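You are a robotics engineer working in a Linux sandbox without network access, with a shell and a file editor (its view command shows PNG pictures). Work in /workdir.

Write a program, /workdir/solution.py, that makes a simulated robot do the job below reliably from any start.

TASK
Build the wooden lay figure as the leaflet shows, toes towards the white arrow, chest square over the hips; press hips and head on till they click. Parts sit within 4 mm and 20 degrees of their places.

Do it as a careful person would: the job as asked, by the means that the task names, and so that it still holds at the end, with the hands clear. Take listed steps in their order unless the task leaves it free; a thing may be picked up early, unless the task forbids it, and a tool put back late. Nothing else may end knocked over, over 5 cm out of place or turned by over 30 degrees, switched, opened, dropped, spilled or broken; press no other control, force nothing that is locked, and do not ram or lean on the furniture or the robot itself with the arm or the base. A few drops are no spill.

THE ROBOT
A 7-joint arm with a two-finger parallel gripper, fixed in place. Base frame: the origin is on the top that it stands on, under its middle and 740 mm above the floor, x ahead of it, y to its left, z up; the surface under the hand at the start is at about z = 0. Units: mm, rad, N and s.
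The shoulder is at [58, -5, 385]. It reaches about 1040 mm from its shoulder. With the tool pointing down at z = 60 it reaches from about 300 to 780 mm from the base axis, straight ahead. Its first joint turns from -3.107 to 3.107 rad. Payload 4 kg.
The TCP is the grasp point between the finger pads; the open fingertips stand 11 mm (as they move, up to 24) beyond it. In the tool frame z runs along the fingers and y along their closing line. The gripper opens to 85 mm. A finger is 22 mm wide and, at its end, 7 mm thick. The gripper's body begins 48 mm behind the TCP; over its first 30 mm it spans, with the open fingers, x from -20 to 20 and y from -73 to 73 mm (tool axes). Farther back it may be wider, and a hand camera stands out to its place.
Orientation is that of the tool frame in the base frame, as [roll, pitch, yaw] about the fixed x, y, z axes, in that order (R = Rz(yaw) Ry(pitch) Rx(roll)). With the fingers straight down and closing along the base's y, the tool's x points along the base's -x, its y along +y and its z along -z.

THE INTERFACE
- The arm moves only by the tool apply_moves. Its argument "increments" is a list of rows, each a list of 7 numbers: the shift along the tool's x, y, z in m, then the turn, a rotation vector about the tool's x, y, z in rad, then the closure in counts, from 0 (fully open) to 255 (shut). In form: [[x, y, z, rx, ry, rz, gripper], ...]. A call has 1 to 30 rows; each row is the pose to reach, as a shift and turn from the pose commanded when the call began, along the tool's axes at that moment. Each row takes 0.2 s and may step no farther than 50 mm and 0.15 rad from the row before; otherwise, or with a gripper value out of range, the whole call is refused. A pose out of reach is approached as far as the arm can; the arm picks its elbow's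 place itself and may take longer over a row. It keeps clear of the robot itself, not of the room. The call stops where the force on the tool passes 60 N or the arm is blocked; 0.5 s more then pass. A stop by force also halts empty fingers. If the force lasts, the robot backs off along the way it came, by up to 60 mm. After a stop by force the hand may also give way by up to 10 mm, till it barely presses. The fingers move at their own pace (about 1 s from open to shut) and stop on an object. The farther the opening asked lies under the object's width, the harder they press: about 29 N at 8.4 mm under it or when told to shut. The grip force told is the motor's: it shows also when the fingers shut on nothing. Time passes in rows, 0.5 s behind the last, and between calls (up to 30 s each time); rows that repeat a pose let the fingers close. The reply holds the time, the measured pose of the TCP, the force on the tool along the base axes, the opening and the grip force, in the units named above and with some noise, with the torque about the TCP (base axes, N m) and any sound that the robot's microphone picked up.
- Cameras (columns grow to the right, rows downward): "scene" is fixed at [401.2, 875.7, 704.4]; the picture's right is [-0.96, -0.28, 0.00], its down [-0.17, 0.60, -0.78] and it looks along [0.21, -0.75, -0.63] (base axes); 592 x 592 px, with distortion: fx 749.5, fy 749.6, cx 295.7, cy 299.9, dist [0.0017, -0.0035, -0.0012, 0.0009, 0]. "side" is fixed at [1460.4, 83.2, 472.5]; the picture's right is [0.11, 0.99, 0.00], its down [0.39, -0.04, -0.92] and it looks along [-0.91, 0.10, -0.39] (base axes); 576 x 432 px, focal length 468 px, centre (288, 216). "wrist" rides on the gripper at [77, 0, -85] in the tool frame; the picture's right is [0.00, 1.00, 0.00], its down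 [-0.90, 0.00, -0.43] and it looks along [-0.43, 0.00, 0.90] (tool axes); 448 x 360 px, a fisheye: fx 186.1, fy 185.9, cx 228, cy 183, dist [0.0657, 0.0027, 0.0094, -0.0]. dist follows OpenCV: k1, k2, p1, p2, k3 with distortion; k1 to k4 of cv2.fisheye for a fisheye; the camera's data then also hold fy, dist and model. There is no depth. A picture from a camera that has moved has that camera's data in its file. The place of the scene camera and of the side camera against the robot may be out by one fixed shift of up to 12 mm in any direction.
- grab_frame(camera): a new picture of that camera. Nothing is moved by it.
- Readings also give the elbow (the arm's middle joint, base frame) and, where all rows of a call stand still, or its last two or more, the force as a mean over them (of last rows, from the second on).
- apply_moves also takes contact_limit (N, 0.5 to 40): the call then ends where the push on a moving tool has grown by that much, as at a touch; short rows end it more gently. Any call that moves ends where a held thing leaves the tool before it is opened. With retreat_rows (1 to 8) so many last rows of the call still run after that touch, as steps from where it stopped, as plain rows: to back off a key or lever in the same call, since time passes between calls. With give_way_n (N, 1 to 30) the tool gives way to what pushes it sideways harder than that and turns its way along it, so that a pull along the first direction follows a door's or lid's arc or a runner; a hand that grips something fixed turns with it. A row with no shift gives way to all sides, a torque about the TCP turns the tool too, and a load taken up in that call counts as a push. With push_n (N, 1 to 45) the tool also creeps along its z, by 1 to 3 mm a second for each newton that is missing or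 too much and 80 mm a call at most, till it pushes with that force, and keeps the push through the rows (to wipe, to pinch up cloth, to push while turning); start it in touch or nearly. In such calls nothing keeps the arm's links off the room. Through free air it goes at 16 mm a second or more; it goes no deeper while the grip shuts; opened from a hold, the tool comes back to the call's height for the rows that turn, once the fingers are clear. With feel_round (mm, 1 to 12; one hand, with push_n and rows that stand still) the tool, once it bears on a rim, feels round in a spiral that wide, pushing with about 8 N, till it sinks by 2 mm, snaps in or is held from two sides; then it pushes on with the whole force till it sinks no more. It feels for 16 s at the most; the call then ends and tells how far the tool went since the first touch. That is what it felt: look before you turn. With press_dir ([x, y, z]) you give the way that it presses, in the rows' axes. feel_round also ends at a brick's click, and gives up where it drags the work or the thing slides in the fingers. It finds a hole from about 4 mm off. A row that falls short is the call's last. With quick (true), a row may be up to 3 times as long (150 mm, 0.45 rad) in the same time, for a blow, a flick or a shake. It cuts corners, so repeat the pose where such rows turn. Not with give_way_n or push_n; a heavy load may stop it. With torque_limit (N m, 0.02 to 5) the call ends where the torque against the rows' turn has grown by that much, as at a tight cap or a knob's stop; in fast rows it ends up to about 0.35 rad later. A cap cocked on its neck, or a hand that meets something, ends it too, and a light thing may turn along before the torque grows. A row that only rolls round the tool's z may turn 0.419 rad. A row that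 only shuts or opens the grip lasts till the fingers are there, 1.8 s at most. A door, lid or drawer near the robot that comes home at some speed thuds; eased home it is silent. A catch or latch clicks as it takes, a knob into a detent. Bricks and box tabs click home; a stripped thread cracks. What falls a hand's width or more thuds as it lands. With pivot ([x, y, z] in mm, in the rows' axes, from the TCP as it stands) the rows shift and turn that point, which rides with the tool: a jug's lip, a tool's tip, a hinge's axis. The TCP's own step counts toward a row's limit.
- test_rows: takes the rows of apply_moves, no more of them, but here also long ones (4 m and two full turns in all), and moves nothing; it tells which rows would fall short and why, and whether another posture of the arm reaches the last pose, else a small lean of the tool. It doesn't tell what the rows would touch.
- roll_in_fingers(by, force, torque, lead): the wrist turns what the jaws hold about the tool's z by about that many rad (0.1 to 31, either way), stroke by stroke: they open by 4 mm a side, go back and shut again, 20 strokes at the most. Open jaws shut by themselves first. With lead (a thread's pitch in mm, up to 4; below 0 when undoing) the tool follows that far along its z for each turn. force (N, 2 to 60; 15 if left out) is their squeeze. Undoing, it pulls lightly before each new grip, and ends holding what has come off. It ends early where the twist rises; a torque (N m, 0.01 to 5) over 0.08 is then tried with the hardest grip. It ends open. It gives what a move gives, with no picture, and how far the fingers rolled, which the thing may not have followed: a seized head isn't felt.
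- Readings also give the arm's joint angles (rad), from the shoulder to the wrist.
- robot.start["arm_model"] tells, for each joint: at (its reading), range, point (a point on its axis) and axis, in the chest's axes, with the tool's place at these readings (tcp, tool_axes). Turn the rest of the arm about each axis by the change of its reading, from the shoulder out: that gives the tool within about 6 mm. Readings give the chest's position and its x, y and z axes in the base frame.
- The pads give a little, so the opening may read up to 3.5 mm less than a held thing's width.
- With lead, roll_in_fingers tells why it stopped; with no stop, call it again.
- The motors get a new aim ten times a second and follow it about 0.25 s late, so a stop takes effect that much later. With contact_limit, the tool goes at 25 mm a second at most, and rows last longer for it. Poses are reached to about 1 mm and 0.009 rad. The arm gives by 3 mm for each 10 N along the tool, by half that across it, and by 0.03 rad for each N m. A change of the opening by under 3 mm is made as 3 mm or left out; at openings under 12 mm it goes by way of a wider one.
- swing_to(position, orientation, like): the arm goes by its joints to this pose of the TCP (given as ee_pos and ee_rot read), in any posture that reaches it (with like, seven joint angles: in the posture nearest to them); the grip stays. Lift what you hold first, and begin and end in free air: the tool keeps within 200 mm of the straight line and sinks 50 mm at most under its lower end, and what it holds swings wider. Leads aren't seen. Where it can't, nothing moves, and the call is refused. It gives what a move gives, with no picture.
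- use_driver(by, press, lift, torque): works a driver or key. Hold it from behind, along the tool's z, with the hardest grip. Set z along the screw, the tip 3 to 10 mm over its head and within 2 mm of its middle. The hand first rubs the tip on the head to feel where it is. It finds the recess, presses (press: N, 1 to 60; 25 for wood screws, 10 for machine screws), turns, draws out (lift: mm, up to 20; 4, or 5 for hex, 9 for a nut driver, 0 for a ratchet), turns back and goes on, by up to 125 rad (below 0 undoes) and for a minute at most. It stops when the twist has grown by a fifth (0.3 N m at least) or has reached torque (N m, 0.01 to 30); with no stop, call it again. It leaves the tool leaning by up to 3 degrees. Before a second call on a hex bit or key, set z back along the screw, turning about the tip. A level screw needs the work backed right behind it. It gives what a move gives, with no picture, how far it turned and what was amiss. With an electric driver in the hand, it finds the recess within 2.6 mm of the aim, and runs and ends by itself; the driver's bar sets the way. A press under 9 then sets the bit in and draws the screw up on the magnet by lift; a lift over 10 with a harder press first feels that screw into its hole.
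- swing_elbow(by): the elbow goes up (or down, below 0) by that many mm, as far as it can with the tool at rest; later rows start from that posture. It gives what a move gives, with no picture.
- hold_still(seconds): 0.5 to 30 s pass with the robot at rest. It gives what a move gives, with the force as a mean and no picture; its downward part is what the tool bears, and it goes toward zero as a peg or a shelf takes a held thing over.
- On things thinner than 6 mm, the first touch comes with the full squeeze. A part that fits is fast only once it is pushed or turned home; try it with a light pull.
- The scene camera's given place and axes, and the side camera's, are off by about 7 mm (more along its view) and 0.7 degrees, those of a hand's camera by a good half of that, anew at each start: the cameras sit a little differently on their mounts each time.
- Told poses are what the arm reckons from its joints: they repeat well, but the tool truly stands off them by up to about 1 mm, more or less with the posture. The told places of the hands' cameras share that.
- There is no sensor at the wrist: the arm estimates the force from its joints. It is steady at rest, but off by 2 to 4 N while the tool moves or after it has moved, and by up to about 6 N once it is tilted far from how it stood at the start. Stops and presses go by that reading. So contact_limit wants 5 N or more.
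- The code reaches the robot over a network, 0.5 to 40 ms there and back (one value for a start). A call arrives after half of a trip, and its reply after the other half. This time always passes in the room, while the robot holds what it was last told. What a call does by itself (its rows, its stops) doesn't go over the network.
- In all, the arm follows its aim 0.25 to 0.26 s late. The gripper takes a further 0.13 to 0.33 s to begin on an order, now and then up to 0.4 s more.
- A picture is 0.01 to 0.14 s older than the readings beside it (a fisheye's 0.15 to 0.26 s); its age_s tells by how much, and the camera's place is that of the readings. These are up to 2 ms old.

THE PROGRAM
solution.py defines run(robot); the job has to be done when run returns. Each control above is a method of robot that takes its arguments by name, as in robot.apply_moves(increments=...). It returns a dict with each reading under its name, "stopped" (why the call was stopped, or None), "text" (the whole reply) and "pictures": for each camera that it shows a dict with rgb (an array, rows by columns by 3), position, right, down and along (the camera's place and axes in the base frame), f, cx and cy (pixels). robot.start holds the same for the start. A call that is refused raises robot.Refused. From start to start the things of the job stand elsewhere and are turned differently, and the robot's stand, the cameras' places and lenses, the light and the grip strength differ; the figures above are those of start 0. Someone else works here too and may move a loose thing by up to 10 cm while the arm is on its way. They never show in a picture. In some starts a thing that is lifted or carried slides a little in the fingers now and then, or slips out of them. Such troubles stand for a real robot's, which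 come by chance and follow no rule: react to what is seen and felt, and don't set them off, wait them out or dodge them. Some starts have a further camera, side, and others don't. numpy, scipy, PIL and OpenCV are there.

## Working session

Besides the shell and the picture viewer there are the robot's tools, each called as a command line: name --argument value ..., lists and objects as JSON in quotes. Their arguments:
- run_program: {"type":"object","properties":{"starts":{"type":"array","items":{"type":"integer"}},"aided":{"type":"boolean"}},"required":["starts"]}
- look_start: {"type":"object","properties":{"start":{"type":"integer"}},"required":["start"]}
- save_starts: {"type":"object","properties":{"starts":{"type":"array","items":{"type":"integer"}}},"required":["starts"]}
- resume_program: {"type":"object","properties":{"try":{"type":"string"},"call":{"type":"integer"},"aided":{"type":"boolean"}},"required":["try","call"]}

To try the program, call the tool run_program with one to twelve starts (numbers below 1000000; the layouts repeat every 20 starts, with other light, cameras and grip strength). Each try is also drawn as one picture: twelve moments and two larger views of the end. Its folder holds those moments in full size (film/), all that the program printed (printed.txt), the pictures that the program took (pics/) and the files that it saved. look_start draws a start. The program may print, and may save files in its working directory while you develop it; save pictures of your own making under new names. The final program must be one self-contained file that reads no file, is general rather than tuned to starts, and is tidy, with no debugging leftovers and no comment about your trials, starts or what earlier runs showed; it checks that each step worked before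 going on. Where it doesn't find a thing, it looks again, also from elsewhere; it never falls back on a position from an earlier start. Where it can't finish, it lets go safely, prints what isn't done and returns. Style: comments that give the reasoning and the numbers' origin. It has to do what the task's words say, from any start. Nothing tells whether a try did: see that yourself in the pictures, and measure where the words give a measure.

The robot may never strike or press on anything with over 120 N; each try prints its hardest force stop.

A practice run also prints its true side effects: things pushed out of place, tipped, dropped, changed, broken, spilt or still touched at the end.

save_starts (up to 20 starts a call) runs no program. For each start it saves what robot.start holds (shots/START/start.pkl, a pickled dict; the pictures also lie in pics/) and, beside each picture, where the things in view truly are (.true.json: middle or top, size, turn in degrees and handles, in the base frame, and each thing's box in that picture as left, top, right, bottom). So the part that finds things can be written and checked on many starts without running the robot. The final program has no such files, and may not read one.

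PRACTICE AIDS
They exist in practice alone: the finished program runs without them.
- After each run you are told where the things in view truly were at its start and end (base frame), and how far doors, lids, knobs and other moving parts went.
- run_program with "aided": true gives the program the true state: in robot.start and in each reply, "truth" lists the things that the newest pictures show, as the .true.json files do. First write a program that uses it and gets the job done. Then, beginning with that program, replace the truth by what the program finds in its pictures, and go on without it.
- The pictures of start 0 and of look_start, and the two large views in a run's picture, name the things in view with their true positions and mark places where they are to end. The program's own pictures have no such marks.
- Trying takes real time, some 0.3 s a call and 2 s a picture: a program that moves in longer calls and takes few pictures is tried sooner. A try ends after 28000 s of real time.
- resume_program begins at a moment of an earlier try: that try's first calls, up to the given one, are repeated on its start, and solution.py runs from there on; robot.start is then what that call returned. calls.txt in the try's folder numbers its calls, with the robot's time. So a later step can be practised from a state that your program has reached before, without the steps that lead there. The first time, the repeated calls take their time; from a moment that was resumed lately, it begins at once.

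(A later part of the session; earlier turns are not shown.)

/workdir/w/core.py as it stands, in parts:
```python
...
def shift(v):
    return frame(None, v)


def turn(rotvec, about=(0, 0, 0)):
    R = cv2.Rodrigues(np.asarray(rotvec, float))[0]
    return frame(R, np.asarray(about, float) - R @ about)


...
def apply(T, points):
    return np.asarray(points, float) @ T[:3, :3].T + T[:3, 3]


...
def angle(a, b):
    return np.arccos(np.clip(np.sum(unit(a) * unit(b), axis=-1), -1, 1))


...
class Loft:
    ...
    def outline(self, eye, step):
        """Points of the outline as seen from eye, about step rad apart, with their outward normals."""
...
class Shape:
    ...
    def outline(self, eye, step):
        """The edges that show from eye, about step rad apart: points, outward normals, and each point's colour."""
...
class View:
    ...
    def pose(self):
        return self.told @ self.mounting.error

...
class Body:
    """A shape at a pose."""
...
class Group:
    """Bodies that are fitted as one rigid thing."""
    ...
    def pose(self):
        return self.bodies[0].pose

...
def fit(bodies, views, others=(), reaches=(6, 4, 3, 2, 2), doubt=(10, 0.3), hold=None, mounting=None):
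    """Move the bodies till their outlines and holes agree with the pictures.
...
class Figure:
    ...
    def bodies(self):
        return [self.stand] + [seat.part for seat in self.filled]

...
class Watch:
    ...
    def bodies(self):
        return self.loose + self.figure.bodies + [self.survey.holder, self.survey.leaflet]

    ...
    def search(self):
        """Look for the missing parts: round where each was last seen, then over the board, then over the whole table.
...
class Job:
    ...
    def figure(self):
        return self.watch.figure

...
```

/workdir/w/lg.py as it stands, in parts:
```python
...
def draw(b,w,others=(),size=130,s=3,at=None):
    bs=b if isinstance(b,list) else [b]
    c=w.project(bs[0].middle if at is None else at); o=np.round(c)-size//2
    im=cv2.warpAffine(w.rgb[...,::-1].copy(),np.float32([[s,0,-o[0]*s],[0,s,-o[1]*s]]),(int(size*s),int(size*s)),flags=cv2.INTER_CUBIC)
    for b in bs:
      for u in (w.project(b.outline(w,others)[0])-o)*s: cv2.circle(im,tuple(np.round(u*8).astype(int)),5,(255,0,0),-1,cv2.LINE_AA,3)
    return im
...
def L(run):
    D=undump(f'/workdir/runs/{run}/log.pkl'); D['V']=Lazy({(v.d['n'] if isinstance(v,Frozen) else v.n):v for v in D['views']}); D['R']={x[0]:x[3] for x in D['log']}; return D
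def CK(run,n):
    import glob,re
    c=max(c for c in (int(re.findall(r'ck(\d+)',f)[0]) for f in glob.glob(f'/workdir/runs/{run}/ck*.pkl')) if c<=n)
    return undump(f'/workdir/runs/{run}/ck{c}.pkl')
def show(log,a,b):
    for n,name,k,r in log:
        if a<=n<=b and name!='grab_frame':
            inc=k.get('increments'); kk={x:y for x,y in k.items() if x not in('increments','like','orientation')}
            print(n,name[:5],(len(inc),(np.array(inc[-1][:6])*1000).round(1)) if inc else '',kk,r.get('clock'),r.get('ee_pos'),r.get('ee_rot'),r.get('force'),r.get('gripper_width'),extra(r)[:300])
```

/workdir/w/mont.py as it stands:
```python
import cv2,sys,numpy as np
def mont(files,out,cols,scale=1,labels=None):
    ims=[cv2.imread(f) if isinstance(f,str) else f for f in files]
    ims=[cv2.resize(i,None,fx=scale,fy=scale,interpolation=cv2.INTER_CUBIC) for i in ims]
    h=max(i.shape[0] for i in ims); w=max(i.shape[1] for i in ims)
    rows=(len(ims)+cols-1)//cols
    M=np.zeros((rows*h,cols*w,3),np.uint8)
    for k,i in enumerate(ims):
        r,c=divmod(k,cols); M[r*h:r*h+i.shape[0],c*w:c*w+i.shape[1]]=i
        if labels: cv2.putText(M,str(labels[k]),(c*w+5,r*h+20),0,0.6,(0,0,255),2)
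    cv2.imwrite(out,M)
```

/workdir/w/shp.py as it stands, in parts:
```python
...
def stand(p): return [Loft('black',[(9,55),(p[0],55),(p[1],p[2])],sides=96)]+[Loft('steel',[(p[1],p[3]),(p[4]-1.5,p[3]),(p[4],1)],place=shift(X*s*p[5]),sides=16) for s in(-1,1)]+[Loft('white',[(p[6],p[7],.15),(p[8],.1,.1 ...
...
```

View /workdir/runs/017_start71/film.png

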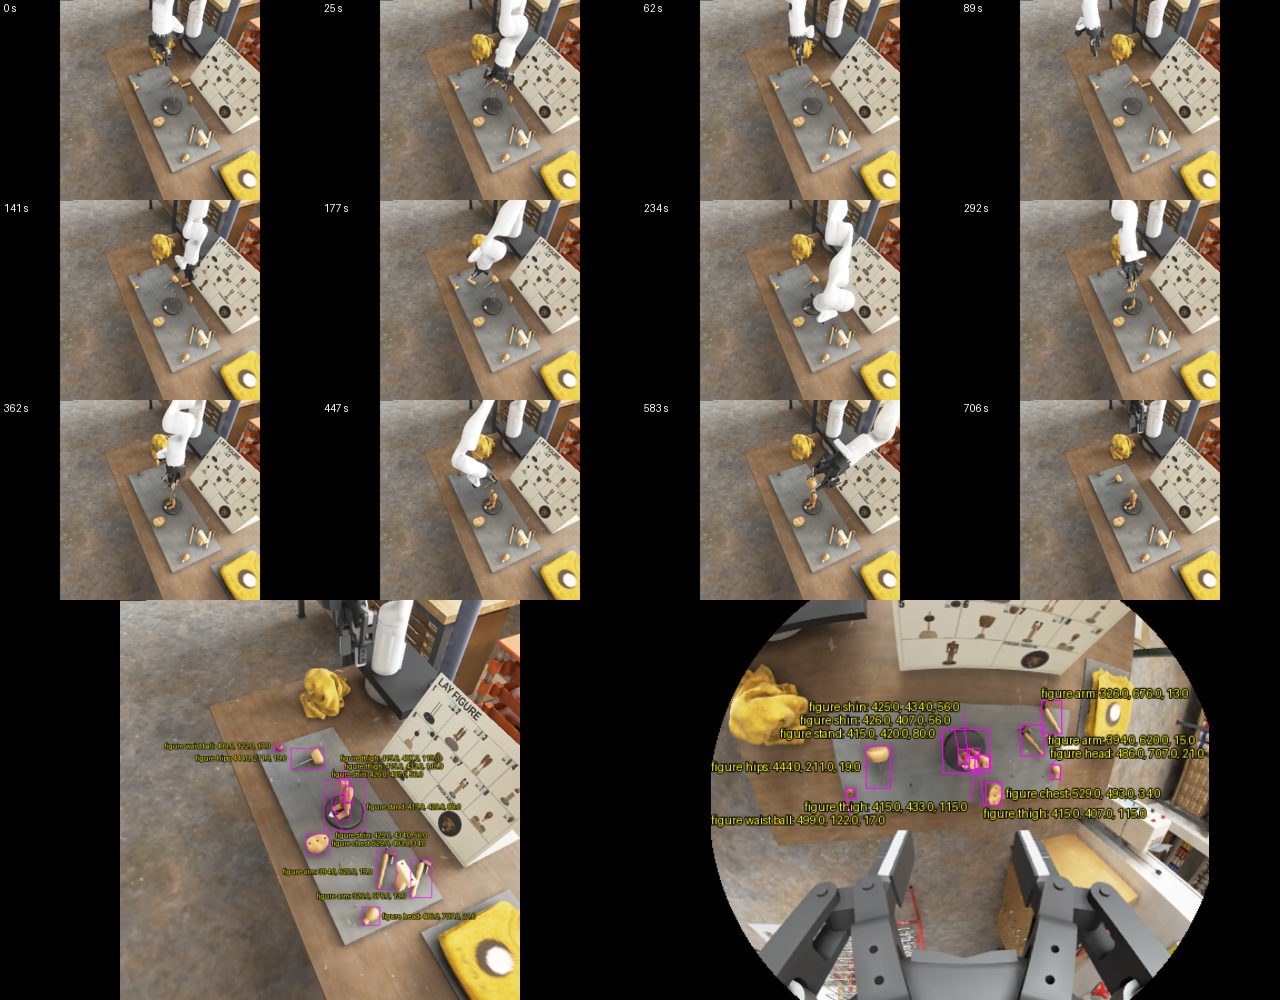

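```bash
cd /workdir/runs; awk '$1>=300 && $1<=730' 017_start62/notes.txt | grep -v push | cut -c1-130 | head -60;  awk '$1>=300 && $1<=420' 017_start62/notes.txt | grep push | head -30
```

```text
300 PLAN hips Seat c1.4(0.5 0.8) L46,52 d0 o64-52
314 take hips 3 0.97 [-0.42  1.    0.31] [-1.21  1.75  0.43]
316  at None [-0.36  0.32  0.08] [-0.09  0.04  0.06]
318  width 52.1 52.2 37.3 [-0.36  0.32  0.18] [-0.09  0.04  0.06]
321  hold 0.96 86.0 [-0.22  0.18 -0.07] [ 0.21  0.03 -0.2 ] 52.1
334  hold 0.98 87.0 [ 0.21  0.24 -0.16] [-0.45 -0.6   0.04] 52.1
334  follow 3 0.83 332.0 [-0.3   0.62  0.83] [0.02 0.   0.37]
337  hold 0.92 87.0 [ 0.03  0.01 -0.06] [-0.04  0.02  0.02] 52.1
337  follow 4 0.82 467.0 [-0.03  0.09 -0.01] [0.02 0.   0.3 ]
339  probe [0. 0.] 0 True [-0.47  0.3   0.03] [1.5, 0.7, 1.1]
351  probe [0. 0.] 0.04 True [-0.55  0.51  0.03] [-0.1, 0.6, -0.2]
361  probe [0. 0.] -0.04 True [-0.38  0.98 -0.17] [-0.4, 0.8, -0.5]
371  probe [-1.5  0. ] 0 True [ 1.63  0.19 -0.27] [0.0, 0.4, -0.5]
382  probe [-1.5  0. ] 0.04 True [1.05 0.22 0.03] [0.8, 0.2, 0.1]
392  probe [-1.5  0. ] -0.04 True [ 1.92  0.77 -1.47] [0.4, 1.1, 0.1]
402  probe [1.5 0. ] 0 True [-2.27 -0.01 -0.07] [0.0, 0.7, -0.6]
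412  probe [1.5 0. ] 0.04 True [-1.05 -0.28  0.13] [0.3, -0.1, -0.2]
424  probe [1.5 0. ] -0.04 True [-2.18  0.08 -0.07] [1.5, 0.5, -0.2]
434  probe [-0.75  1.3 ] 0 True [ 0.43 -1.41 -0.17] [-0.2, 0.6, -0.6]
444  probe [-0.75  1.3 ] 0.04 True [ 0.55 -1.98 -0.27] [-0.7, 0.1, 1.1]
454  probe [-0.75  1.3 ] -0.04 True [ 0.92 -0.43 -0.37] [0.4, 0.5, 0.3]
464  probe [-0.75 -1.3 ] 0 True [ 0.13  1.29 -0.37] [1.1, 0.0, -0.8]
474  probe [-0.75 -1.3 ] 0.04 True [ 0.55  1.11 -0.27] [0.6, -0.2, -0.2]
485  probe [-0.75 -1.3 ] -0.04 True [ 2.81  1.37 -1.47] [1.7, 0.6, -0.3]
495  probe [0.75 1.3 ] 0 True [-1.47 -1.01 -0.07] [1.2, 1.0, -0.5]
505  probe [0.75 1.3 ] 0.04 True [-0.75 -1.49 -0.37] [-0.1, 0.4, 0.3]
516  probe [0.75 1.3 ] -0.04 True [-1.88 -1.33 -0.17] [0.1, 0.8, 0.1]
526  probe [ 0.75 -1.3 ] 0 True [-1.27  1.29  0.03] [0.0, -0.2, 0.3]
536  probe [ 0.75 -1.3 ] 0.04 True [-1.25  1.02 -0.07] [0.7, 0.9, -1.0]
546  probe [ 0.75 -1.3 ] -0.04 True [-1.28  1.38 -0.17] [1.0, 1.2, 0.7]
556  probe [-2.25  1.3 ] 0 True [ 2.03 -0.91 -0.47] [0.1, 1.6, -0.2]
567  probe [-2.25  1.3 ] 0.04 True [ 3.05 -1.59 -0.47] [0.4, 1.7, -0.2]
577  probe [-2.25  1.3 ] -0.04 True [ 2.01 -0.83 -0.37] [0.3, 0.4, 1.0]
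587  probe [-2.25 -1.3 ] 0 True [ 1.53  1.89 -0.37] [0.1, -0.2, -0.3]
597  probe [-2.25 -1.3 ] 0.04 True [ 1.75  1.22 -0.47] [0.0, 0.0, -0.6]
607  probe [-2.25 -1.3 ] -0.04 True [ 3.81  1.87 -1.77] [2.4, -1.6, -0.3]
618  probe [2.25 1.3 ] 0 True [-3.97 -1.21 -0.27] [1.1, -0.3, 0.0]
628  probe [2.25 1.3 ] 0.04 True [-1.95 -0.89 -0.27] [-0.2, 0.4, -0.4]
638  probe [2.25 1.3 ] -0.04 True [-2.18 -0.93 -0.37] [1.2, 0.1, -0.6]
648  probe [ 2.25 -1.3 ] 0 True [-2.17  1.69 -0.17] [0.2, 0.1, -0.7]
658  probe [ 2.25 -1.3 ] 0.04 True [-2.15  0.61 -0.17] [-0.7, 0.8, -0.7]
669  probe [ 2.25 -1.3 ] -0.04 True [-2.48  2.18 -0.17] [-0.1, 0.6, 1.1]
678  probe [-3.  0.] 0 True [ 3.13  0.19 -0.57] [-0.8, 0.1, 0.3]
688  probe [-3.  0.] 0.04 True [ 3.75 -0.18 -0.57] [0.3, 1.3, -0.4]
698  probe [-3.  0.] -0.04 True [ 3.02  0.57 -0.47] [0.0, 0.9, 0.6]
718  pressed True [ 0.5   0.3  -0.57] [-0.6, 3.8, -3.5]
729  follow 3 0.91 730.0 [ 1.29  1.47 -0.99] [0.04 0.01 0.68]
729   exam hips 3 1 0.99 171.0 [-0.08 -0.01] 0.0 0.0
729  seated hips 3 0.99 171.0
729 PLAN ball Seat c0.9(0.6 0.3) L4,45 d0 o39-27
340   push 1.0 0.13 1.0 False
341   push 2.0 0.22 3.3 False
342   push 3.0 0.72 4.9 False
343   push 4.0 0.72 6.5 False
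344   push 5.0 0.81 8.2 False
345   push 6.0 0.85 9.6 False
346   push 7.0 0.89 9.8 False
347   push 8.0 0.98 11.3 False
352   push 1.0 0.03 2.0 False
353   push 2.0 0.16 4.1 False
354   push 3.0 0.16 5.7 False
355   push 4.0 0.42 7.5 False
356   push 5.0 0.42 8.8 False
357   push 6.0 0.69 11.3 False
362   push 1.0 0.16 1.8 False
363   push 2.0 0.16 3.7 False
364   push 3.0 0.16 5.6 False
365   push 4.0 0.29 7.1 False
366   push 5.0 0.29 8.9 False
367   push 6.0 0.49 11.3 False
372   push 1.0 0.32 1.8 False
373   push 2.0 0.32 2.6 False
374   push 3.0 0.32 4.3 False
375   push 4.0 0.41 5.8 False
376   push 5.0 0.44 8.4 False
377   push 6.0 0.44 9.8 False
378   push 7.0 0.44 11.7 False
383   push 1.0 0.13 2.0 False
384   push 2.0 0.1 3.8 False
385   push 3.0 0.1 5.6 False
```

```bash
cd /workdir/runs; awk '$1>=599 && $1<=980' 017_start64/notes.txt | grep -v "push\|exam \(shin\|thigh\|hips\|ball\)\|MEND thigh\|thigh again" | cut -c1-150
```

```text
599  follow 3 0.9 1120.0 [-0.02  0.11 -0.01] [-0.06 -0.02 -1.99]
599   exam arm 3 8 0.95 299.0 [ 0.21 -0.45] 0.0 0.28
599  seated arm 3 0.95 299.0
599 PLAN arm Seat c0.6(0.5 0.1) L2,0 d0 o26-14
613  follow 3 0.92 830.0 [-0.46 -0.06  0.11] [0.02 0.03 0.01]
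613   exam chest 3 1 0.97 123.0 [0.17 0.18] 0.0 -0.13
613   exam arm 3 1 0.95 182.0 [-0.14 -0.25] 0.0 0.97
615  at None [ 0.14  0.21 -0.61] [-0.13  0.03  0.09]
617  width 14.0 14.4 21.9 [0.14 0.22 0.29] [-0.13  0.03 -0.02]
620  hold 0.55 80.0 [0. 0. 0.] [-0.  0.  0.] 14.0
634  hold 0.91 63.0 [-0.22  0.67  0.01] [0.4  0.3  0.09] 14.0
634  follow 3 0.95 554.0 [0.36 0.05 0.33] [ 0.03 -0.07 -0.38]
634   exam chest 3 1 1.0 124.0 [0.11 0.46] 0.0 -0.4
637  hold 0.55 65.0 [0. 0. 0.] [-0.  0. -0.] 14.0
637  follow 4 0.95 734.0 [0.09 0.09 0.03] [ 0.01 -0.06  0.13]
637   exam chest 4 1 1.0 124.0 [0.07 0.5 ] 0.0 -0.52
639  probe [0. 0.] 0 False [ 1.12 -0.96 -1.82] [0.0, -0.4, 4.9]
640  down stopped in row 4: the force on the tool changed by as much as was asked; the commanded pose now lies on the row's line, as far along as the 
651  follow 3 0.78 766.0 [-0.18 -0.03 -0.74] [ 0.02 -0.09  0.8 ]
651  follow 3 0.78 747.0 [-0.15 -0.02 -0.75] [ 0.   -0.08  1.27]
651   exam arm 3 17 0.34 171.0 [0. 0.] 0.0 0.0
651  seated arm 3 0.34 171.0
677 REVIEW 5
677  follow 5 0.75 2159.0 [-0.23 -0.2   0.35] [-0.03  0.    0.9 ]
677  follow 5 0.75 2161.0 [-0.22 -0.2   0.36] [-0.04  0.    1.12]
677   exam chest 5 1 0.85 303.0 [0.09 0.14] 0.0 0.0
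677   exam arm 5 17 0.23 407.0 [0. 0.] 0.0 0.0
677  follow 5 0.75 2166.0 [-0.02 -0.02  0.  ] [-0.    0.02  0.05]
677  follow 5 0.75 2166.0 [-0.02 -0.02  0.  ] [-0.01  0.02  0.07]
677   exam chest 5 1 0.84 307.0 [0.   0.12] 0.0 -0.04
677   exam arm 5 26 0.24 408.0 [0. 0.] 0.0 0.0
677 LOST arm
677   exam arm 5 26 0.26 360.0 [-0.14 -0.25] 0.0 0.97
677   exam arm 5 26 0.24 408.0 [0. 0.] 0.0 0.0
703 REVIEW 5
703  follow 5 0.9 1874.0 [ 0.14 -0.12  0.01] [ 0.03 -0.01 -0.33]
703   exam chest 5 1 0.87 426.0 [0.23 0.07] 0.0 -0.63
703  follow 5 0.9 1899.0 [ 0.   -0.02  0.02] [0.05 0.01 0.18]
703   exam chest 5 1 0.88 426.0 [0.26 0.08] 0.0 -0.81
703   exam arm 5 26 0.25 399.0 [-0.14 -0.25] 0.0 0.97
703   exam arm 5 17 0.3 423.0 [0. 0.] 0.0 0.0
722 found arm 0.99 [618.48 168.21  15.88] [0.02 1.   0.02]
722 PLAN arm Seat c4.9(2.8 2.1) L51,37 d12 o40-28
739 take arm 3 0.98 [-0.46  0.12 -0.  ] [-2.28  1.53  0.38]
741  at None [ 0.22 -0.47  0.08] [-0.24 -0.16  0.14]
743  width 28.3 28.4 22.5 [ 0.32 -0.57  0.18] [-0.21 -0.17  0.07]
746  hold 0.99 132.0 [-0.05  0.66 -0.39] [ 1.35 -0.02 -1.13] 28.3
766  hold 0.96 130.0 [1.7  0.49 0.9 ] [-0.34 -3.25  0.77] 27.9
766  follow 3 0.94 723.0 [0.39 0.31 0.09] [-0.05 -0.06  0.03]
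766   exam chest 3 1 0.99 188.0 [0.45 0.21] 0.0 -0.73
769  hold 0.99 130.0 [ 0.11 -0.07  0.07] [-0.09  0.19  0.03] 27.9
769  follow 4 0.94 1079.0 [0.03 0.1  0.15] [-0.02 -0.04 -0.16]
769   exam chest 4 1 1.0 277.0 [0.44 0.24] 0.0 -0.56
771  probe [0. 0.] 0 True [0.7  0.75 1.59] [-1.5, 1.8, 1.5]
774  probe [-1.5  0. ] 0 False [-1.5  -1.65 -5.5 ] [-1.3, 2.4, 0.9]
775  down None [-0.4 -1.3 12.6] [-1.2, 2.9, 1.5] 
786  follow 3 0.94 1164.0 [ 0.09 -0.09  0.17] [-0.07 -0.01 -1.14]
786   exam arm 3 8 0.98 302.0 [ 0.27 -0.14] 0.0 -2.31
786  seated arm 3 0.98 302.0
786 PLAN arm Seat c0.6(0.5 0.1) L2,0 d0 o26-14
800  follow 3 0.93 816.0 [-0.49 -0.19 -0.44] [-0.    0.09  0.41]
800   exam chest 3 1 1.0 114.0 [ 0.13 -0.09] 0.0 -0.49
800   exam arm 3 1 0.97 173.0 [-0.18 -0.05] 0.0 -3.08
802  at None [-0.51 -0.34 -0.64] [-0.07  0.04  0.15]
804  width 14.0 14.4 22.3 [-0.31 -0.24  0.66] [-0.07  0.04  0.15]
807  hold 0.5 81.0 [0. 0. 0.] [ 0. -0. -0.] 14.0
821  hold 0.72 60.0 [-0.37 -0.2  -0.07] [ 0.19  0.25 -0.09] 14.0
821  follow 3 0.96 574.0 [ 0.52  0.04 -0.12] [ 0.04 -0.02  0.57]
821   exam chest 3 1 1.0 121.0 [-0.24  0.08] 0.0 -0.32
824  hold 0.65 65.0 [0.06 0.51 0.02] [0.15 0.6  0.14] 14.0
824  follow 4 0.95 743.0 [-0.09  0.08  0.15] [-0.01 -0.02  0.02]
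824   exam chest 4 1 1.0 122.0 [-0.45  0.13] 0.0 -0.34
826  probe [0. 0.] 0 True [ 0.66 -0.19 -1.18] [-0.3, 0.3, 3.4]
838  down stopped in row 4: the force on the tool changed by as much as was asked; the commanded pose now lies on the row's line, as far along as the 
849  follow 3 0.76 794.0 [-0.33 -0.29  1.09] [ 0.06 -0.12  1.58]
849  follow 3 0.74 794.0 [-0.5  -0.11  0.54] [ 0.01 -0.14  4.31]
849   exam arm 3 26 0.67 189.0 [-0.04  0.5 ] 12 -1.47
849  seated arm 3 0.67 189.0
873 REVIEW 5
873  follow 5 0.77 2081.0 [-0.32  0.2  -0.82] [ 0.   -0.07 -0.  ]
873  follow 5 0.78 2089.0 [-0.32  0.19 -0.82] [-0.   -0.07  0.23]
873   exam chest 5 1 0.83 259.0 [ 0.45 -0.02] 0.0 3.92
873   exam arm 5 9 0.83 411.0 [ 0.36 -0.1 ] 15 -6.46
873  follow 5 0.8 2055.0 [ 0.01 -0.01 -0.28] [ 0.04 -0.03 -0.27]
873   exam chest 5 1 0.87 260.0 [ 0.49 -0.12] 0.0 4.32
873   exam arm 5 2 0.85 408.0 [ 0.39 -0.31] 15 -6.53
873 MEND chest 0.0 4.32 False
873 PLAN c0.0(0.0 0.0) L7,7 d0 o47-35
887  follow 3 0.91 833.0 [ 0.31 -0.1  -0.37] [-0.01  0.06 -0.27]
887   exam chest 3 1 0.98 168.0 [ 0.49 -0.07] 0.0 3.68
889  at None [ 0.05 -0.16 -0.49] [-0.08  0.11 -0.02]
891  width 34.5 34.6 25.3 [ 0.15 -0.06 -0.39] [ 0.    0.04 -0.  ]
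903  follow 3 0.82 867.0 [-0.06  0.04  0.11] [-0.01  0.1  -0.33]
903   exam chest 3 1 0.97 169.0 [ 0.24 -0.28] 0.0 0.07
903  seated chest 3 0.97 169.0
903 MEND arm 15 -6.53 False
903 TROUBLE there is no way to take the arm again 
903 MEND arm 15 -6.53 False
903 PLAN c0.8(0.5 0.3) L5,5 d0 o26-14
918  follow 3 0.76 764.0 [ 0.05 -0.14  0.19] [ 0.06 -0.07  0.36]
918  follow 3 0.75 769.0 [ 0.08 -0.14  0.21] [ 0.05 -0.07  0.56]
918   exam chest 3 1 0.97 127.0 [-0.05 -0.05] 0.0 0.03
918   exam arm 3 2 0.95 182.0 [-0.04 -0.07] 0.0 -19.17
918 TROUBLE the arm does not lie as was thought 
918 MEND arm 0.0 -19.17 False
918 TROUBLE there is no way to take the arm again 
918 PLAN arm Seat c7.1(3.7 3.5) L19,74 d2 o33-28
933 take arm 3 0.9 [ 0.31 -0.03 -0.08] [ 1.62  0.11 -0.38]
935  at None [ 0.2  -0.09 -0.36] [-0.02  0.01 -0.2 ]
937  width 27.9 28.4 21.2 [ 0.4  -0.09 -0.06] [-0.02  0.01 -0.25]
940  hold 0.99 78.0 [ 0.13 -0.22  0.28] [-0.05 -0.07 -0.29] 27.9
954  hold 0.88 82.0 [ 0.2   0.51 -0.07] [-0.52  0.56 -0.91] 27.9
954  follow 3 0.96 103.0 [ 0.55 -0.4  -0.29] [ 0.01  0.01 -0.16]
954   exam chest 3 1 0.97 32.0 [-0.15  0.24] 0.0 -1.18
957  hold 0.89 79.0 [0.17 0.03 0.08] [0.1  0.54 0.11] 27.9
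957  follow 4 0.87 167.0 [-0.09  0.2  -0.84] [0.01 0.01 0.02]
957   exam chest 4 1 1.0 53.0 [-0.24  0.28] 0.0 -1.29
959  probe [0. 0.] 0 True [0.33 0.04 2.95] [-3.6, 3.1, 2.6]
962  probe [-1.5  0. ] 0 True [0.43 1.64 2.95] [-3.6, 3.5, 2.1]
965  probe [1.5 0. ] 0 False [-0.87 -1.66 -5.35] [-5.9, 4.8, 3.0]
966  down None [-0.1  -0.1   3.45] [-5.6, 5.7, 4.2] 
977  follow 3 0.93 774.0 [-0.39 -0.04  1.3 ] [-0.01  0.    0.11]
977   exam arm 3 8 0.99 223.0 [ 0.01 -0.22] 0.0 0.72
977  seated arm 3 0.99 223.0
977 PLAN head Seat c0.7(0.3 0.4) L16,60 d0 o40-28
```

```bash
cd /workdir/w; export OMP_NUM_THREADS=1 OPENBLAS_NUM_THREADS=1; python - <<'E' 2>&1 | grep -v Warn
from lg import *
D=L('017_start64'); V=D['V']
for n in (613,620,634,637,651,800,807,821,824,849):
    r=D['R'][n]; t=[x for x in r['truth'] if x['name'] in('figure arm','figure chest') and x['centre'][2]>100]
    c=V[n].carried
    print(n,r.get('ee_pos'),[(x['name'][7:],x['centre'],x['yaw'],x['tilt']) for x in t],c and (c[0].middle,np.degrees(angle(c[0].pose[:3,2],Z))))
show(D['log'],638,642); show(D['log'],825,840)
ims=[draw(V[n].carried[0],V[n],size=150,s=2.2) for n in (620,634,637,807,821,824)]
cv2.imwrite('a.png',np.vstack([np.hstack(ims[:3]),np.hstack(ims[3:])]))
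E
```

```text
613 None [('chest', [562.0, 97.0, 212.0], -47.0, 0), ('arm', [543.0, 119.0, 196.0], 134.0, 2)] []
620 None [('chest', [562.0, 97.0, 212.0], -48.0, 0), ('arm', [543.0, 119.0, 305.0], 133.0, 2)] (array([542.25, 118.06, 306.1 ]), np.float64(1.9665251579782612))
634 None [('chest', [562.0, 97.0, 212.0], -48.0, 0), ('arm', [584.0, 75.0, 305.0], -47.0, 0)] (array([583.63,  74.62, 305.95]), np.float64(0.5629750129125722))
637 None [('chest', [562.0, 97.0, 212.0], -48.0, 0), ('arm', [584.0, 73.0, 230.0], -48.0, 2)] (array([583.09,  73.01, 228.94]), np.float64(0.024420192325524098))
651 None [('chest', [562.0, 97.0, 212.0], -47.0, 0)] []
800 None [('chest', [562.0, 97.0, 212.0], -48.0, 0), ('arm', [543.0, 119.0, 196.0], 129.0, 2)] []
807 None [('chest', [563.0, 97.0, 212.0], -46.0, 0), ('arm', [543.0, 119.0, 305.0], 129.0, 2)] (array([543.32, 119.08, 305.49]), np.float64(1.9806131971114933))
821 None [('chest', [563.0, 97.0, 212.0], -46.0, 0), ('arm', [585.0, 75.0, 308.0], -48.0, 1)] (array([583.86,  74.38, 306.44]), np.float64(0.13532405544381312))
824 None [('chest', [563.0, 97.0, 212.0], -46.0, 0), ('arm', [586.0, 74.0, 230.0], -47.0, 1)] (array([584.81,  73.28, 228.56]), np.float64(0.6828792233058719))
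849 None [('chest', [562.0, 98.0, 212.0], -41.0, 0), ('arm', [583.0, 79.0, 209.0], -46.0, 5)] []
638 apply (1, array([ 0.1, -0.7,  7. ,  0.1, -0.3,  0.1])) {} 902.2 [592.2, 64.9, 262.5] [3.135, 0.007, -0.832] [-1.8, 1.3, 1.7] 14.0 
639 apply (8, array([ 0.1, -0.1,  8. ,  0. , -0. , -0. ])) {'contact_limit': 5} 904.3 [593.2, 64.3, 257.9] [3.138, 0.007, -0.832] [0.0, -0.4, 4.9] 14.0 
640 apply (4, array([ 0.1, -0. , 19.7, -3. ,  0.4,  3. ])) {'contact_limit': 10} 905.6 [595.0, 63.0, 251.8] [3.138, 0.007, -0.834] [-0.1, 0.3, 2.0] 14.0 stopped in row 4: the force on the tool changed by as much as was asked; the commanded pose now lies on the row's line, as far along as the tool got
641 apply (1, array([0., 0., 0., 0., 0., 0.])) {} 906.8 [595.1, 63.2, 251.6] [3.138, 0.007, -0.834] [-0.2, 0.5, 1.4] 20.8 
642 apply (5, array([  0.,  -0., -45.,  -0.,  -0.,  -0.])) {} 908.3 [595.4, 62.8, 297.2] [3.14, 0.005, -0.835] [-0.7, 0.8, -0.2] 20.8 
825 apply (1, array([  0.1,  -0.6,   7.3,  -3.1, -12. ,  -3.6])) {} 1229.1 [594.2, 65.5, 262.2] [3.135, 0.014, -0.812] [-1.0, 1.5, 1.8] 14.0 
826 apply (9, array([ 0.1, -0.1,  8. ,  0. ,  0. , -0. ])) {'contact_limit': 5} 1231.5 [594.5, 65.9, 257.6] [3.135, 0.014, -0.812] [-0.3, 0.3, 3.4] 14.0 stopped in row 9: the force on the tool changed by as much as was asked; the commanded pose now lies on the row's line, as far along as the tool got
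827 apply (1, array([ 0., -0.,  1.,  0.,  0.,  0.])) {} 1232.3 [594.5, 65.9, 257.5] [3.137, 0.014, -0.812] [-0.6, 0.6, 4.5] 14.0 
828 apply (1, array([ 0., -0.,  1.,  0.,  0.,  0.])) {} 1233.0 [594.4, 65.8, 257.4] [3.136, 0.012, -0.812] [-0.2, 0.1, 6.4] 14.0 
829 apply (1, array([ 0., -0.,  1.,  0.,  0.,  0.])) {} 1233.7 [594.7, 66.0, 257.2] [3.136, 0.014, -0.812] [-1.4, 0.5, 7.6] 14.0 
830 apply (1, array([ 0., -0.,  1.,  0.,  0.,  0.])) {} 1234.5 [594.9, 66.2, 257.1] [3.138, 0.014, -0.812] [-1.0, 0.0, 9.2] 14.0 
831 apply (1, array([ 0., -0.,  1.,  0.,  0.,  0.])) {} 1235.2 [595.0, 66.1, 257.0] [3.14, 0.015, -0.811] [-1.0, 0.7, 10.7] 14.0 
832 apply (1, array([ 0., -0.,  1.,  0.,  0.,  0.])) {} 1235.9 [595.0, 66.1, 257.0] [3.14, 0.015, -0.811] [-1.1, 0.7, 10.6] 14.0 
833 apply (1, array([ 0., -0.,  1.,  0.,  0.,  0.])) {} 1236.7 [595.2, 65.9, 256.5] [3.14, 0.014, -0.811] [-1.5, 0.1, 11.7] 14.0 
834 apply (1, array([ 0., -0.,  1.,  0.,  0.,  0.])) {} 1237.4 [596.2, 65.8, 255.1] [3.142, 0.014, -0.811] [-1.0, 0.6, 11.7] 14.0 
835 apply (1, array([ 0., -0.,  1.,  0.,  0.,  0.])) {} 1238.1 [596.0, 65.5, 254.5] [3.142, 0.014, -0.813] [-0.1, -0.6, 12.0] 14.0 
836 apply (1, array([ 0., -0.,  1.,  0.,  0.,  0.])) {} 1238.8 [596.2, 65.5, 254.0] [-3.142, 0.012, -0.813] [0.2, -0.5, 11.6] 14.0 
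837 apply (1, array([-0. ,  0. , -6.7, -0. , -0. , -0. ])) {} 1239.6 [594.5, 65.8, 254.7] [3.135, 0.012, -0.812] [0.2, 0.6, 3.3] 14.0 
838 apply (4, array([ 0.2, -0.1, 17.4,  0.1, -4.5, -4.1])) {'contact_limit': 10} 1241.1 [594.8, 66.3, 245.7] [3.135, 0.016, -0.801] [0.5, 0.8, 0.2] 14.0 heard: pop | stopped in row 4: the force on the tool changed by as much as was asked; the commanded pose now lies on the row's line, as far along as the tool got
839 apply (1, array([0., 0., 0., 0., 0., 0.])) {} 1242.5 [593.9, 66.5, 246.0] [3.135, 0.017, -0.801] [-0.4, 1.6, 1.0] 20.8 heard: snap
840 apply (5, array([  0.,   0., -45.,  -0.,  -0.,  -0.])) {} 1244.0 [595.1, 65.4, 291.6] [3.136, 0.016, -0.801] [-0.2, 0.4, 0.8] 20.8 
```

View /workdir/w/a.png

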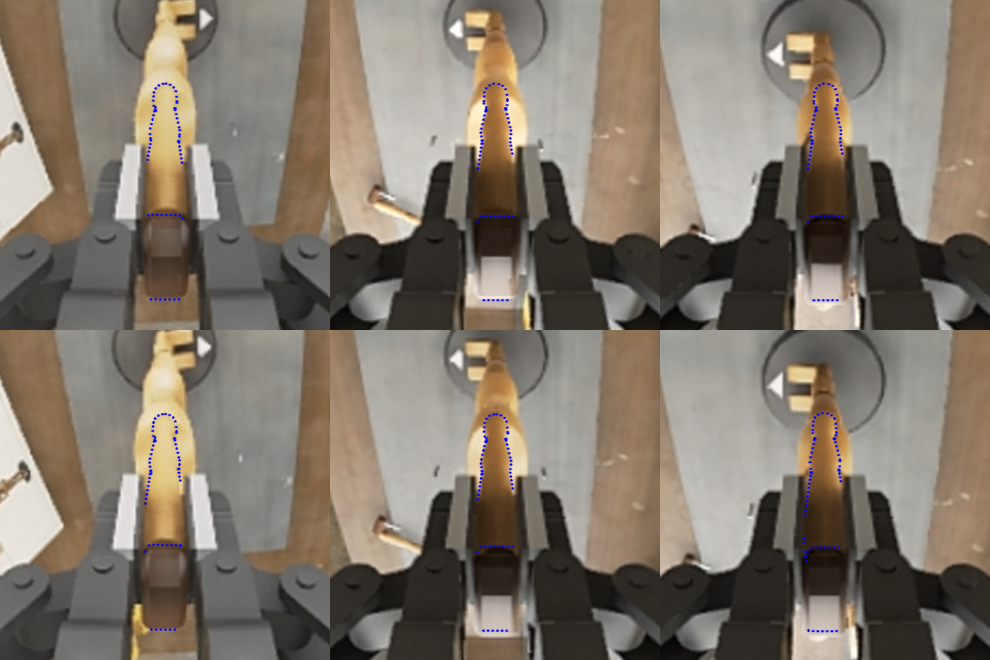

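```bash
cd /workdir/w; export OMP_NUM_THREADS=1 OPENBLAS_NUM_THREADS=1; python - <<'E' 2>&1 | grep -v Warn
import glob,re,collections
import numpy as np
S=collections.defaultdict(list)
for f in sorted(glob.glob('/workdir/runs/01[57]*/notes.txt')):
    kind=None
    for l in open(f):
        w=l.split()
        if len(w)<3: continue
        if w[1] in('PLAN','PUT'): kind=w[2]
        if w[1]=='probe':
            m=re.search(r'(True|False) \[(.*?)\]',l); z=float(m.group(2).split()[2])
            if '017_start62' in f and kind=='hips': continue
            S[kind,m.group(1)].append(round(-z,1))
for k in sorted(S): print(k,len(S[k]),sorted(S[k]) if k[1]=='True' else (sorted(S[k])[:5],max(S[k])))
E
python - <<'E' 2>&1 | grep -v Warn
from lg import *
D=L('017_start62'); V=D['V']; job=CK('017_start62',300)
for n in (314,321,328,331,334,337,729):
    if n not in V: continue
    r=D['R'][n]; t=[x for x in r['truth'] if x['name'] in('figure hips','figure stand')]
    c=V[n].carried
    print(n,[(x['name'][7:],x['centre'],x['yaw'],x['tilt']) for x in t],c and (c[0].middle,np.degrees(np.arctan2(c[0].pose[1,0],c[0].pose[0,0])),c[0].pose[:3,2]))
print(job.figure.stand.pose)
G=Group(job.figure.bodies); G.pose=shift([-.33,.71,.82])@G.pose@turn(Z*np.radians(.67))
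ns=[n for n in V if 322<n<338]; print(ns)
ims=[draw(V[n].carried+job.figure.bodies,V[n],job.figure.bodies,size=170,s=2.9,at=apply(job.figure.stand.pose,Z*150)) for n in ns]
cv2.imwrite('a.png',np.vstack([np.hstack(ims[:2]),np.hstack(ims[2:])]))
E
```

```text
('arm', 'False') 83 ([0.7, 1.8, 4.3, 4.3, 4.4], 6.0)
('arm', 'True') 70 [-3.0, -3.0, -2.0, -1.8, -1.6, -1.4, -1.2, -1.2, -1.1, -1.1, -1.0, -1.0, -1.0, -0.9, -0.9, -0.8, -0.8, -0.8, -0.7, -0.7, -0.7, -0.7, -0.6, -0.6, -0.6, -0.5, -0.5, -0.5, -0.4, -0.4, -0.4, -0.4, -0.3, -0.3, -0.3, -0.3, -0.3, -0.3, -0.3, -0.2, -0.2, -0.2, -0.2, -0.1, -0.1, 0.0, 0.0, 0.1, 0.1, 0.1, 0.1, 0.1, 0.1, 0.2, 0.2, 0.2, 0.2, 0.3, 0.3, 0.3, 0.3, 0.3, 0.4, 0.5, 0.5, 0.6, 0.6, 0.7, 1.0, 1.2]
('ball', 'False') 14 ([3.0, 4.7, 4.8, 4.9, 5.0], 5.3)
('ball', 'True') 6 [-0.3, -0.2, 0.3, 0.4, 0.5, 0.9]
('chest', 'False') 15 ([4.1, 4.4, 4.8, 4.9, 5.0], 5.6)
('chest', 'True') 1 [-1.3]
('head', 'False') 8 ([2.1, 2.6, 2.8, 3.1, 3.1], 3.6)
('head', 'True') 4 [0.3, 2.3, 3.1, 3.7]
('hips', 'False') 12 ([4.5, 4.6, 4.7, 4.7, 4.7], 5.5)
('hips', 'True') 6 [0.3, 0.7, 0.8, 1.4, 2.2, 2.9]
('shin', 'False') 33 ([4.3, 4.3, 4.7, 4.7, 4.8], 5.8)
('shin', 'True') 1 [-0.1]
('thigh', 'False') 34 ([4.3, 4.3, 4.6, 4.6, 4.7], 5.8)
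314 [('hips', [570.0, 301.0, 19.0], 30.0, 99), ('stand', [465.0, 370.0, 80.0], 90.0, 0)] []
321 [('hips', [570.0, 301.0, 59.0], 31.0, 99), ('stand', [465.0, 370.0, 80.0], 90.0, 0)] (array([570.07, 300.12,  59.5 ]), np.float64(-149.61789931979496), array([ 0.5 , -0.86, -0.14]))
328 [('hips', [401.0, 313.0, 255.0], 91.0, 1), ('stand', [465.0, 370.0, 80.0], 90.0, 0)] (array([401.85, 312.16, 254.31]), np.float64(-88.71090352748485), array([-0.,  0.,  1.]))
331 [('hips', [483.0, 399.0, 266.0], 91.0, 1), ('stand', [465.0, 370.0, 80.0], 90.0, 0)] (array([483.37, 398.97, 265.22]), np.float64(-88.7095881546181), array([-0.,  0.,  1.]))
334 [('hips', [466.0, 370.0, 243.0], 91.0, 1), ('stand', [465.0, 370.0, 80.0], 90.0, 0)] (array([466.69, 369.06, 242.29]), np.float64(-89.09206596426831), array([0.01, 0.01, 1.  ]))
337 [('hips', [465.0, 370.0, 212.0], 92.0, 0), ('stand', [465.0, 370.0, 80.0], 90.0, 0)] (array([465.87, 369.12, 211.67]), np.float64(-88.66063654234544), array([0., 0., 1.]))
729 [('hips', [466.0, 371.0, 194.0], 94.0, 0), ('stand', [466.0, 371.0, 80.0], 93.0, 0)] []
[[ -0.02  -1.     0.   466.34]
 [  1.    -0.02   0.   368.94]
 [ -0.     0.     1.    -0.17]
 [  0.     0.     0.     1.  ]]
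[328, 331, 334, 337]
```

View /workdir/w/a.png

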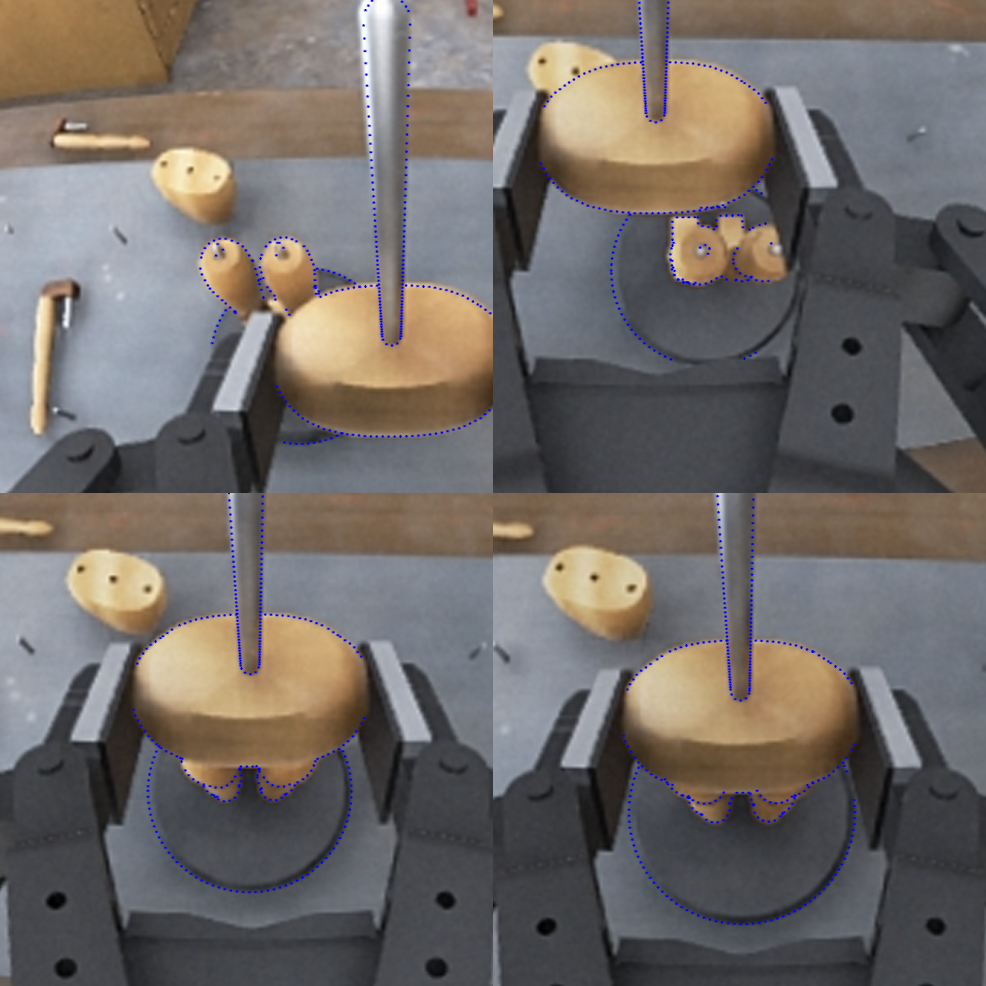

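```bash
cd /workdir/runs; python - <<'E'
import glob
def tr(f,lo=0,hi=9999,only=None):
    kind=None; cur=None
    for l in open(f):
        w=l.split()
        if len(w)<3 or not lo<=int(w[0])<=hi: continue
        if w[1] in('PLAN','PUT'): kind=w[2]
        if only and kind not in only: continue
        if w[1]=='probe': print('\n',f[4:11],kind,l.strip()[:64],end=' ')
        if w[1]=='push': print('%.1f/%.0f%s'%(float(w[3]),float(w[4]),'!' if w[5]=='True' else ''),end=' ')
for a,b in ((392,401),(485,494),(607,617),(698,718)): tr('017_start62/notes.txt',a,b)
for f in sorted(glob.glob('017*/notes.txt')):
    if '62' not in f: tr(f,only=['hips'])
for f in sorted(glob.glob('017*/notes.txt')): tr(f,only=['head'])
E
```

```text
 start62 None 392  probe [-1.5  0. ] -0.04 True [ 1.92  0.77 -1.47] [0.4, 1.1, -0.0/2 -0.0/4 -0.0/6 0.1/7 0.1/9 0.2/12 
 start62 None 485  probe [-0.75 -1.3 ] -0.04 True [ 2.81  1.37 -1.47] [1.7, 0. -0.0/2 -0.0/4 -0.0/5 -0.0/7 -0.0/10 0.0/11 
 start62 None 607  probe [-2.25 -1.3 ] -0.04 True [ 3.81  1.87 -1.77] [2.4, -1 -0.3/1 -0.0/3 0.1/4 0.1/6 0.1/8 0.1/10 0.2/12 
 start62 None 698  probe [-3.  0.] -0.04 True [ 3.02  0.57 -0.47] [0.0, 0.9, 0 0.0/2 0.1/4 0.1/5 0.1/7 0.2/9 2.2/6 2.2/7 2.2/9 2.4/11 0.0/1 0.7/2 1.4/2 2.6/2 2.8/3 3.0/5 3.3/6 3.5/10 4.0/9! 
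 start61 hips 329  probe [0. 0.] 0 True [ 0.    0.33 -2.16] [-1.0, 0.9, 1.9] -0.2/0 1.1/-1 2.0/0 2.8/1 -0.1/0 0.1/1 1.4/-1 1.5/-1 1.6/2 1.8/4 1.9/7 2.2/9 2.2/9 2.4/11 3.4/12! 
 start64 hips 372  probe [0. 0.] 0 False [-0.48  0.09 -4.49] [-3.4, 2.4, 0.6] 0.8/1 1.9/1 2.3/2 2.5/5 2.4/6 2.4/7 2.6/9 2.8/10 3.7/12! 
 start67 hips 335  probe [0. 0.] 0 True [-0.49  0.25 -0.29] [-1.5, 3.6, 0.8] 0.2/2 0.3/4 0.3/6 0.3/8 0.4/8 0.4/10 1.1/10 
 start67 hips 346  probe [0. 0.] 0.04 True [ 1.11 -0.14 -0.79] [-0.5, 3.0, 0.8 0.1/2 0.1/4 0.1/6 0.2/6 0.2/8 0.2/10 0.4/12 
 start67 hips 357  probe [0. 0.] -0.04 True [-0.38  0.84 -1.39] [-2.8, 2.9, 1. 0.0/2 0.0/4 0.0/6 0.2/8 0.2/8 0.3/9 1.0/11 
 start67 hips 368  probe [-1.5  0. ] 0 True [-1.59  0.45 -0.69] [-0.5, 0.2, 2. 0.2/2 0.4/4 2.5/-0 3.5/-1 4.4/-1 0.0/0 1.0/1 1.3/2 2.1/3 2.2/4 2.4/5 2.6/8 2.7/8 3.1/8 3.2/10 3.2/12 3.9/12! 
 start70 hips 340  probe [0. 0.] 0 False [ 0.36  0.12 -4.65] [-3.0, -2.2, 0.5] 0.3/0 0.7/1 1.2/4 1.3/6 1.3/6 2.1/6! 
 start72 hips 398  probe [0. 0.] 0 False [ 0.59  0.34 -4.73] [-1.5, 0.7, 2.5] 0.4/1 0.8/3 0.8/4 1.2/6 1.9/7! 
 start74 hips 313  probe [0. 0.] 0 False [-0.71  0.18 -5.38] [-3.0, -1.1, 2.3] 0.5/0 0.5/2 0.5/3 1.4/4 1.4/5 2.5/5! 
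 start77 hips 343  probe [0. 0.] 0 False [-0.19 -0.18 -5.09] [1.1, -0.7, -0.2] 0.8/1 0.8/3 1.0/5 1.1/7 1.1/8 1.6/8! 
 start78 hips 341  probe [0. 0.] 0 False [-0.08  0.14 -5.09] [-0.6, -1.3, 0.2] 0.5/1 0.6/3 0.7/5 0.7/8 0.9/9! 
 start79 hips 313  probe [0. 0.] 0 False [-0.07  0.47 -4.7 ] [-1.9, 0.8, -2.0] 0.9/1 1.1/3 1.2/3 1.4/6 1.5/8 2.5/9! 
 start61 head 747  probe [0. 0.] 0 True [-0.16 -0.09 -3.07] [0.9, -1.5, -0.6] -0.0/2 0.2/5 0.2/5 0.7/7 1.5/8 0.0/1 0.0/4 0.1/5 0.4/6 0.7/7 3.0/5! 
 start62 head 1369  probe [0. 0.] 0 True [ 0.25 -0.69 -0.35] [-0.2, -1.0, 0.5] 0.3/2 0.5/3 1.1/4 2.0/5 2.4/6 2.5/7 3.2/8 5.9/7! 
 start64 head 1019  probe [0. 0.] 0 False [-0.16 -0.33 -3.08] [-5.2, 2.7, 7.0] 0.7/1 1.3/2 1.8/2 2.4/3 4.6/1! 
 start67 head 774  probe [0. 0.] 0 False [-0.46  1.02 -3.58] [-0.3, 4.5, 3.1] 0.7/1 0.8/2 1.5/2 2.3/4 2.9/4 3.2/5 5.2/3 5.8/3! 
 start70 head 783  probe [0. 0.] 0 False [-0.5  -0.07 -2.79] [-1.2, -0.4, 3.2] 1.0/-0 1.4/1 2.1/4 2.3/4 4.7/4 5.5/3! 
 start72 head 843  probe [0. 0.] 0 False [ 0.05 -0.31 -3.55] [0.2, -0.4, 4.2] 0.3/1 1.2/2 1.6/3 2.3/4 3.9/2 4.5/2! 
 start74 head 719  probe [0. 0.] 0 True [ 0.53 -0.84 -2.32] [0.7, -1.1, 3.0] 0.1/2 0.1/4 0.3/5 0.8/6 1.2/7 2.6/5 0.0/-0 0.0/2 0.0/4 0.5/5 2.1/6! 
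 start77 head 715  probe [0. 0.] 0 False [-0.15 -0.14 -3.57] [0.7, -0.9, 4.3] 0.1/0 1.0/1 1.4/2 2.4/4 4.1/2 4.7/2! 
 start78 head 723  probe [0. 0.] 0 False [ 0.12  0.02 -3.1 ] [-1.7, -1.5, 3.7] 0.7/3 0.8/3 1.8/4 2.0/5 4.5/2! 
 start79 head 688  probe [0. 0.] 0 False [ 0.5   0.32 -2.09] [-2.2, 1.0, 4.2] 0.8/1 1.6/3 2.2/4 2.4/4 4.8/3! 
```

```bash
cd /workdir/w; export OMP_NUM_THREADS=1 OPENBLAS_NUM_THREADS=1; cat > t14.py <<'E'
from lg import *
import glob
def yaw(T): return np.degrees(np.arctan2(T[1,0],T[0,0]))
for run in sorted(os.path.basename(d) for d in glob.glob('/workdir/runs/017*')):
    D=L(run); V=D['V']; N=[l.split() for l in open(f'/workdir/runs/{run}/notes.txt')]
    end=next((int(w[0]) for w in N if w[1]=='pressed'),400); out=[]
    for w in N:
        if len(w)>2 and w[1]=='follow' and int(w[0])<end and int(w[0])>180:
            n,k=int(w[0]),int(w[2]); ns=[m for m in sorted(V) if m<=n][-k:]; views=[V[m] for m in ns]
            if k==3 and any(x[1]=='follow' and int(x[0])==n+3 for x in N): continue
            job=CK(run,n); st=job.figure.stand; t=[x for m in ns for x in D['R'][m]['truth'] if x['name']=='figure stand'][-1]
            b=Body('stand',st.pose); oth=job.figure.bodies[1:]
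            arrow=sum((b.outline(v,oth)[2]=='white').sum() for v in views)
            fit([b],views,oth,(4,3,2,2),(1.5,.02),upright)
            out.append('%.1f>%.1f(%d)'%(yaw(st.pose)-t['yaw'],yaw(b.pose)-t['yaw'],arrow))
    print(run,' '.join(out))
E
python t14.py 2>&1 | grep -v Warn
```

```text
017_start61 -0.1>0.1(77) 0.3>-0.0(69) 0.3>-0.0(69) -0.3>-0.1(50) -0.3>-0.4(4)
017_start62 0.2>-0.3(72) 0.2>0.1(62) 0.2>-0.0(71) 0.9>0.1(56) 0.9>0.9(8)
017_start64 0.3>-0.3(74) 0.5>0.3(62) 0.5>0.1(74) 0.1>-0.3(66) 0.1>0.2(58) -0.0>-0.1(49) -0.0>-0.1(0)
017_start67 -0.6>-0.5(16) -0.9>-0.9(30) -0.9>-0.6(72) -0.9>-0.5(53) -0.9>-1.0(25)
017_start70 0.1>0.2(72) 0.2>-0.1(74) 0.2>-0.5(72) 0.0>-0.4(62) 0.0>0.1(69) 0.6>0.3(45) 0.6>0.5(0)
017_start71 -0.3>-0.0(75) 0.5>0.0(74) 0.5>-0.0(74) 0.8>0.1(64) 0.8>0.2(74) 1.1>0.3(60)
017_start72 -0.2>-0.2(76) -0.3>-0.1(63) -0.3>-0.0(77) -0.1>0.1(69) -0.1>-0.2(76) -0.7>-0.1(53) -0.7>-0.4(26)
017_start74 0.2>-0.2(71) -0.4>-0.3(52) -0.4>-0.2(74) -0.2>-0.1(45) -0.2>-0.1(105)
017_start77 -0.1>-0.2(76) -0.3>-0.4(64) -0.3>0.1(75) -0.6>-0.2(47) -0.6>-0.3(108)
017_start78 0.6>0.5(73) 0.6>0.6(65) 0.6>0.3(71) 0.7>0.2(62) 0.7>0.7(4)
017_start79 -0.3>0.0(77) -0.3>-0.0(69) -0.3>-0.5(74) -0.1>-0.3(56) -0.1>-0.1(16)
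```

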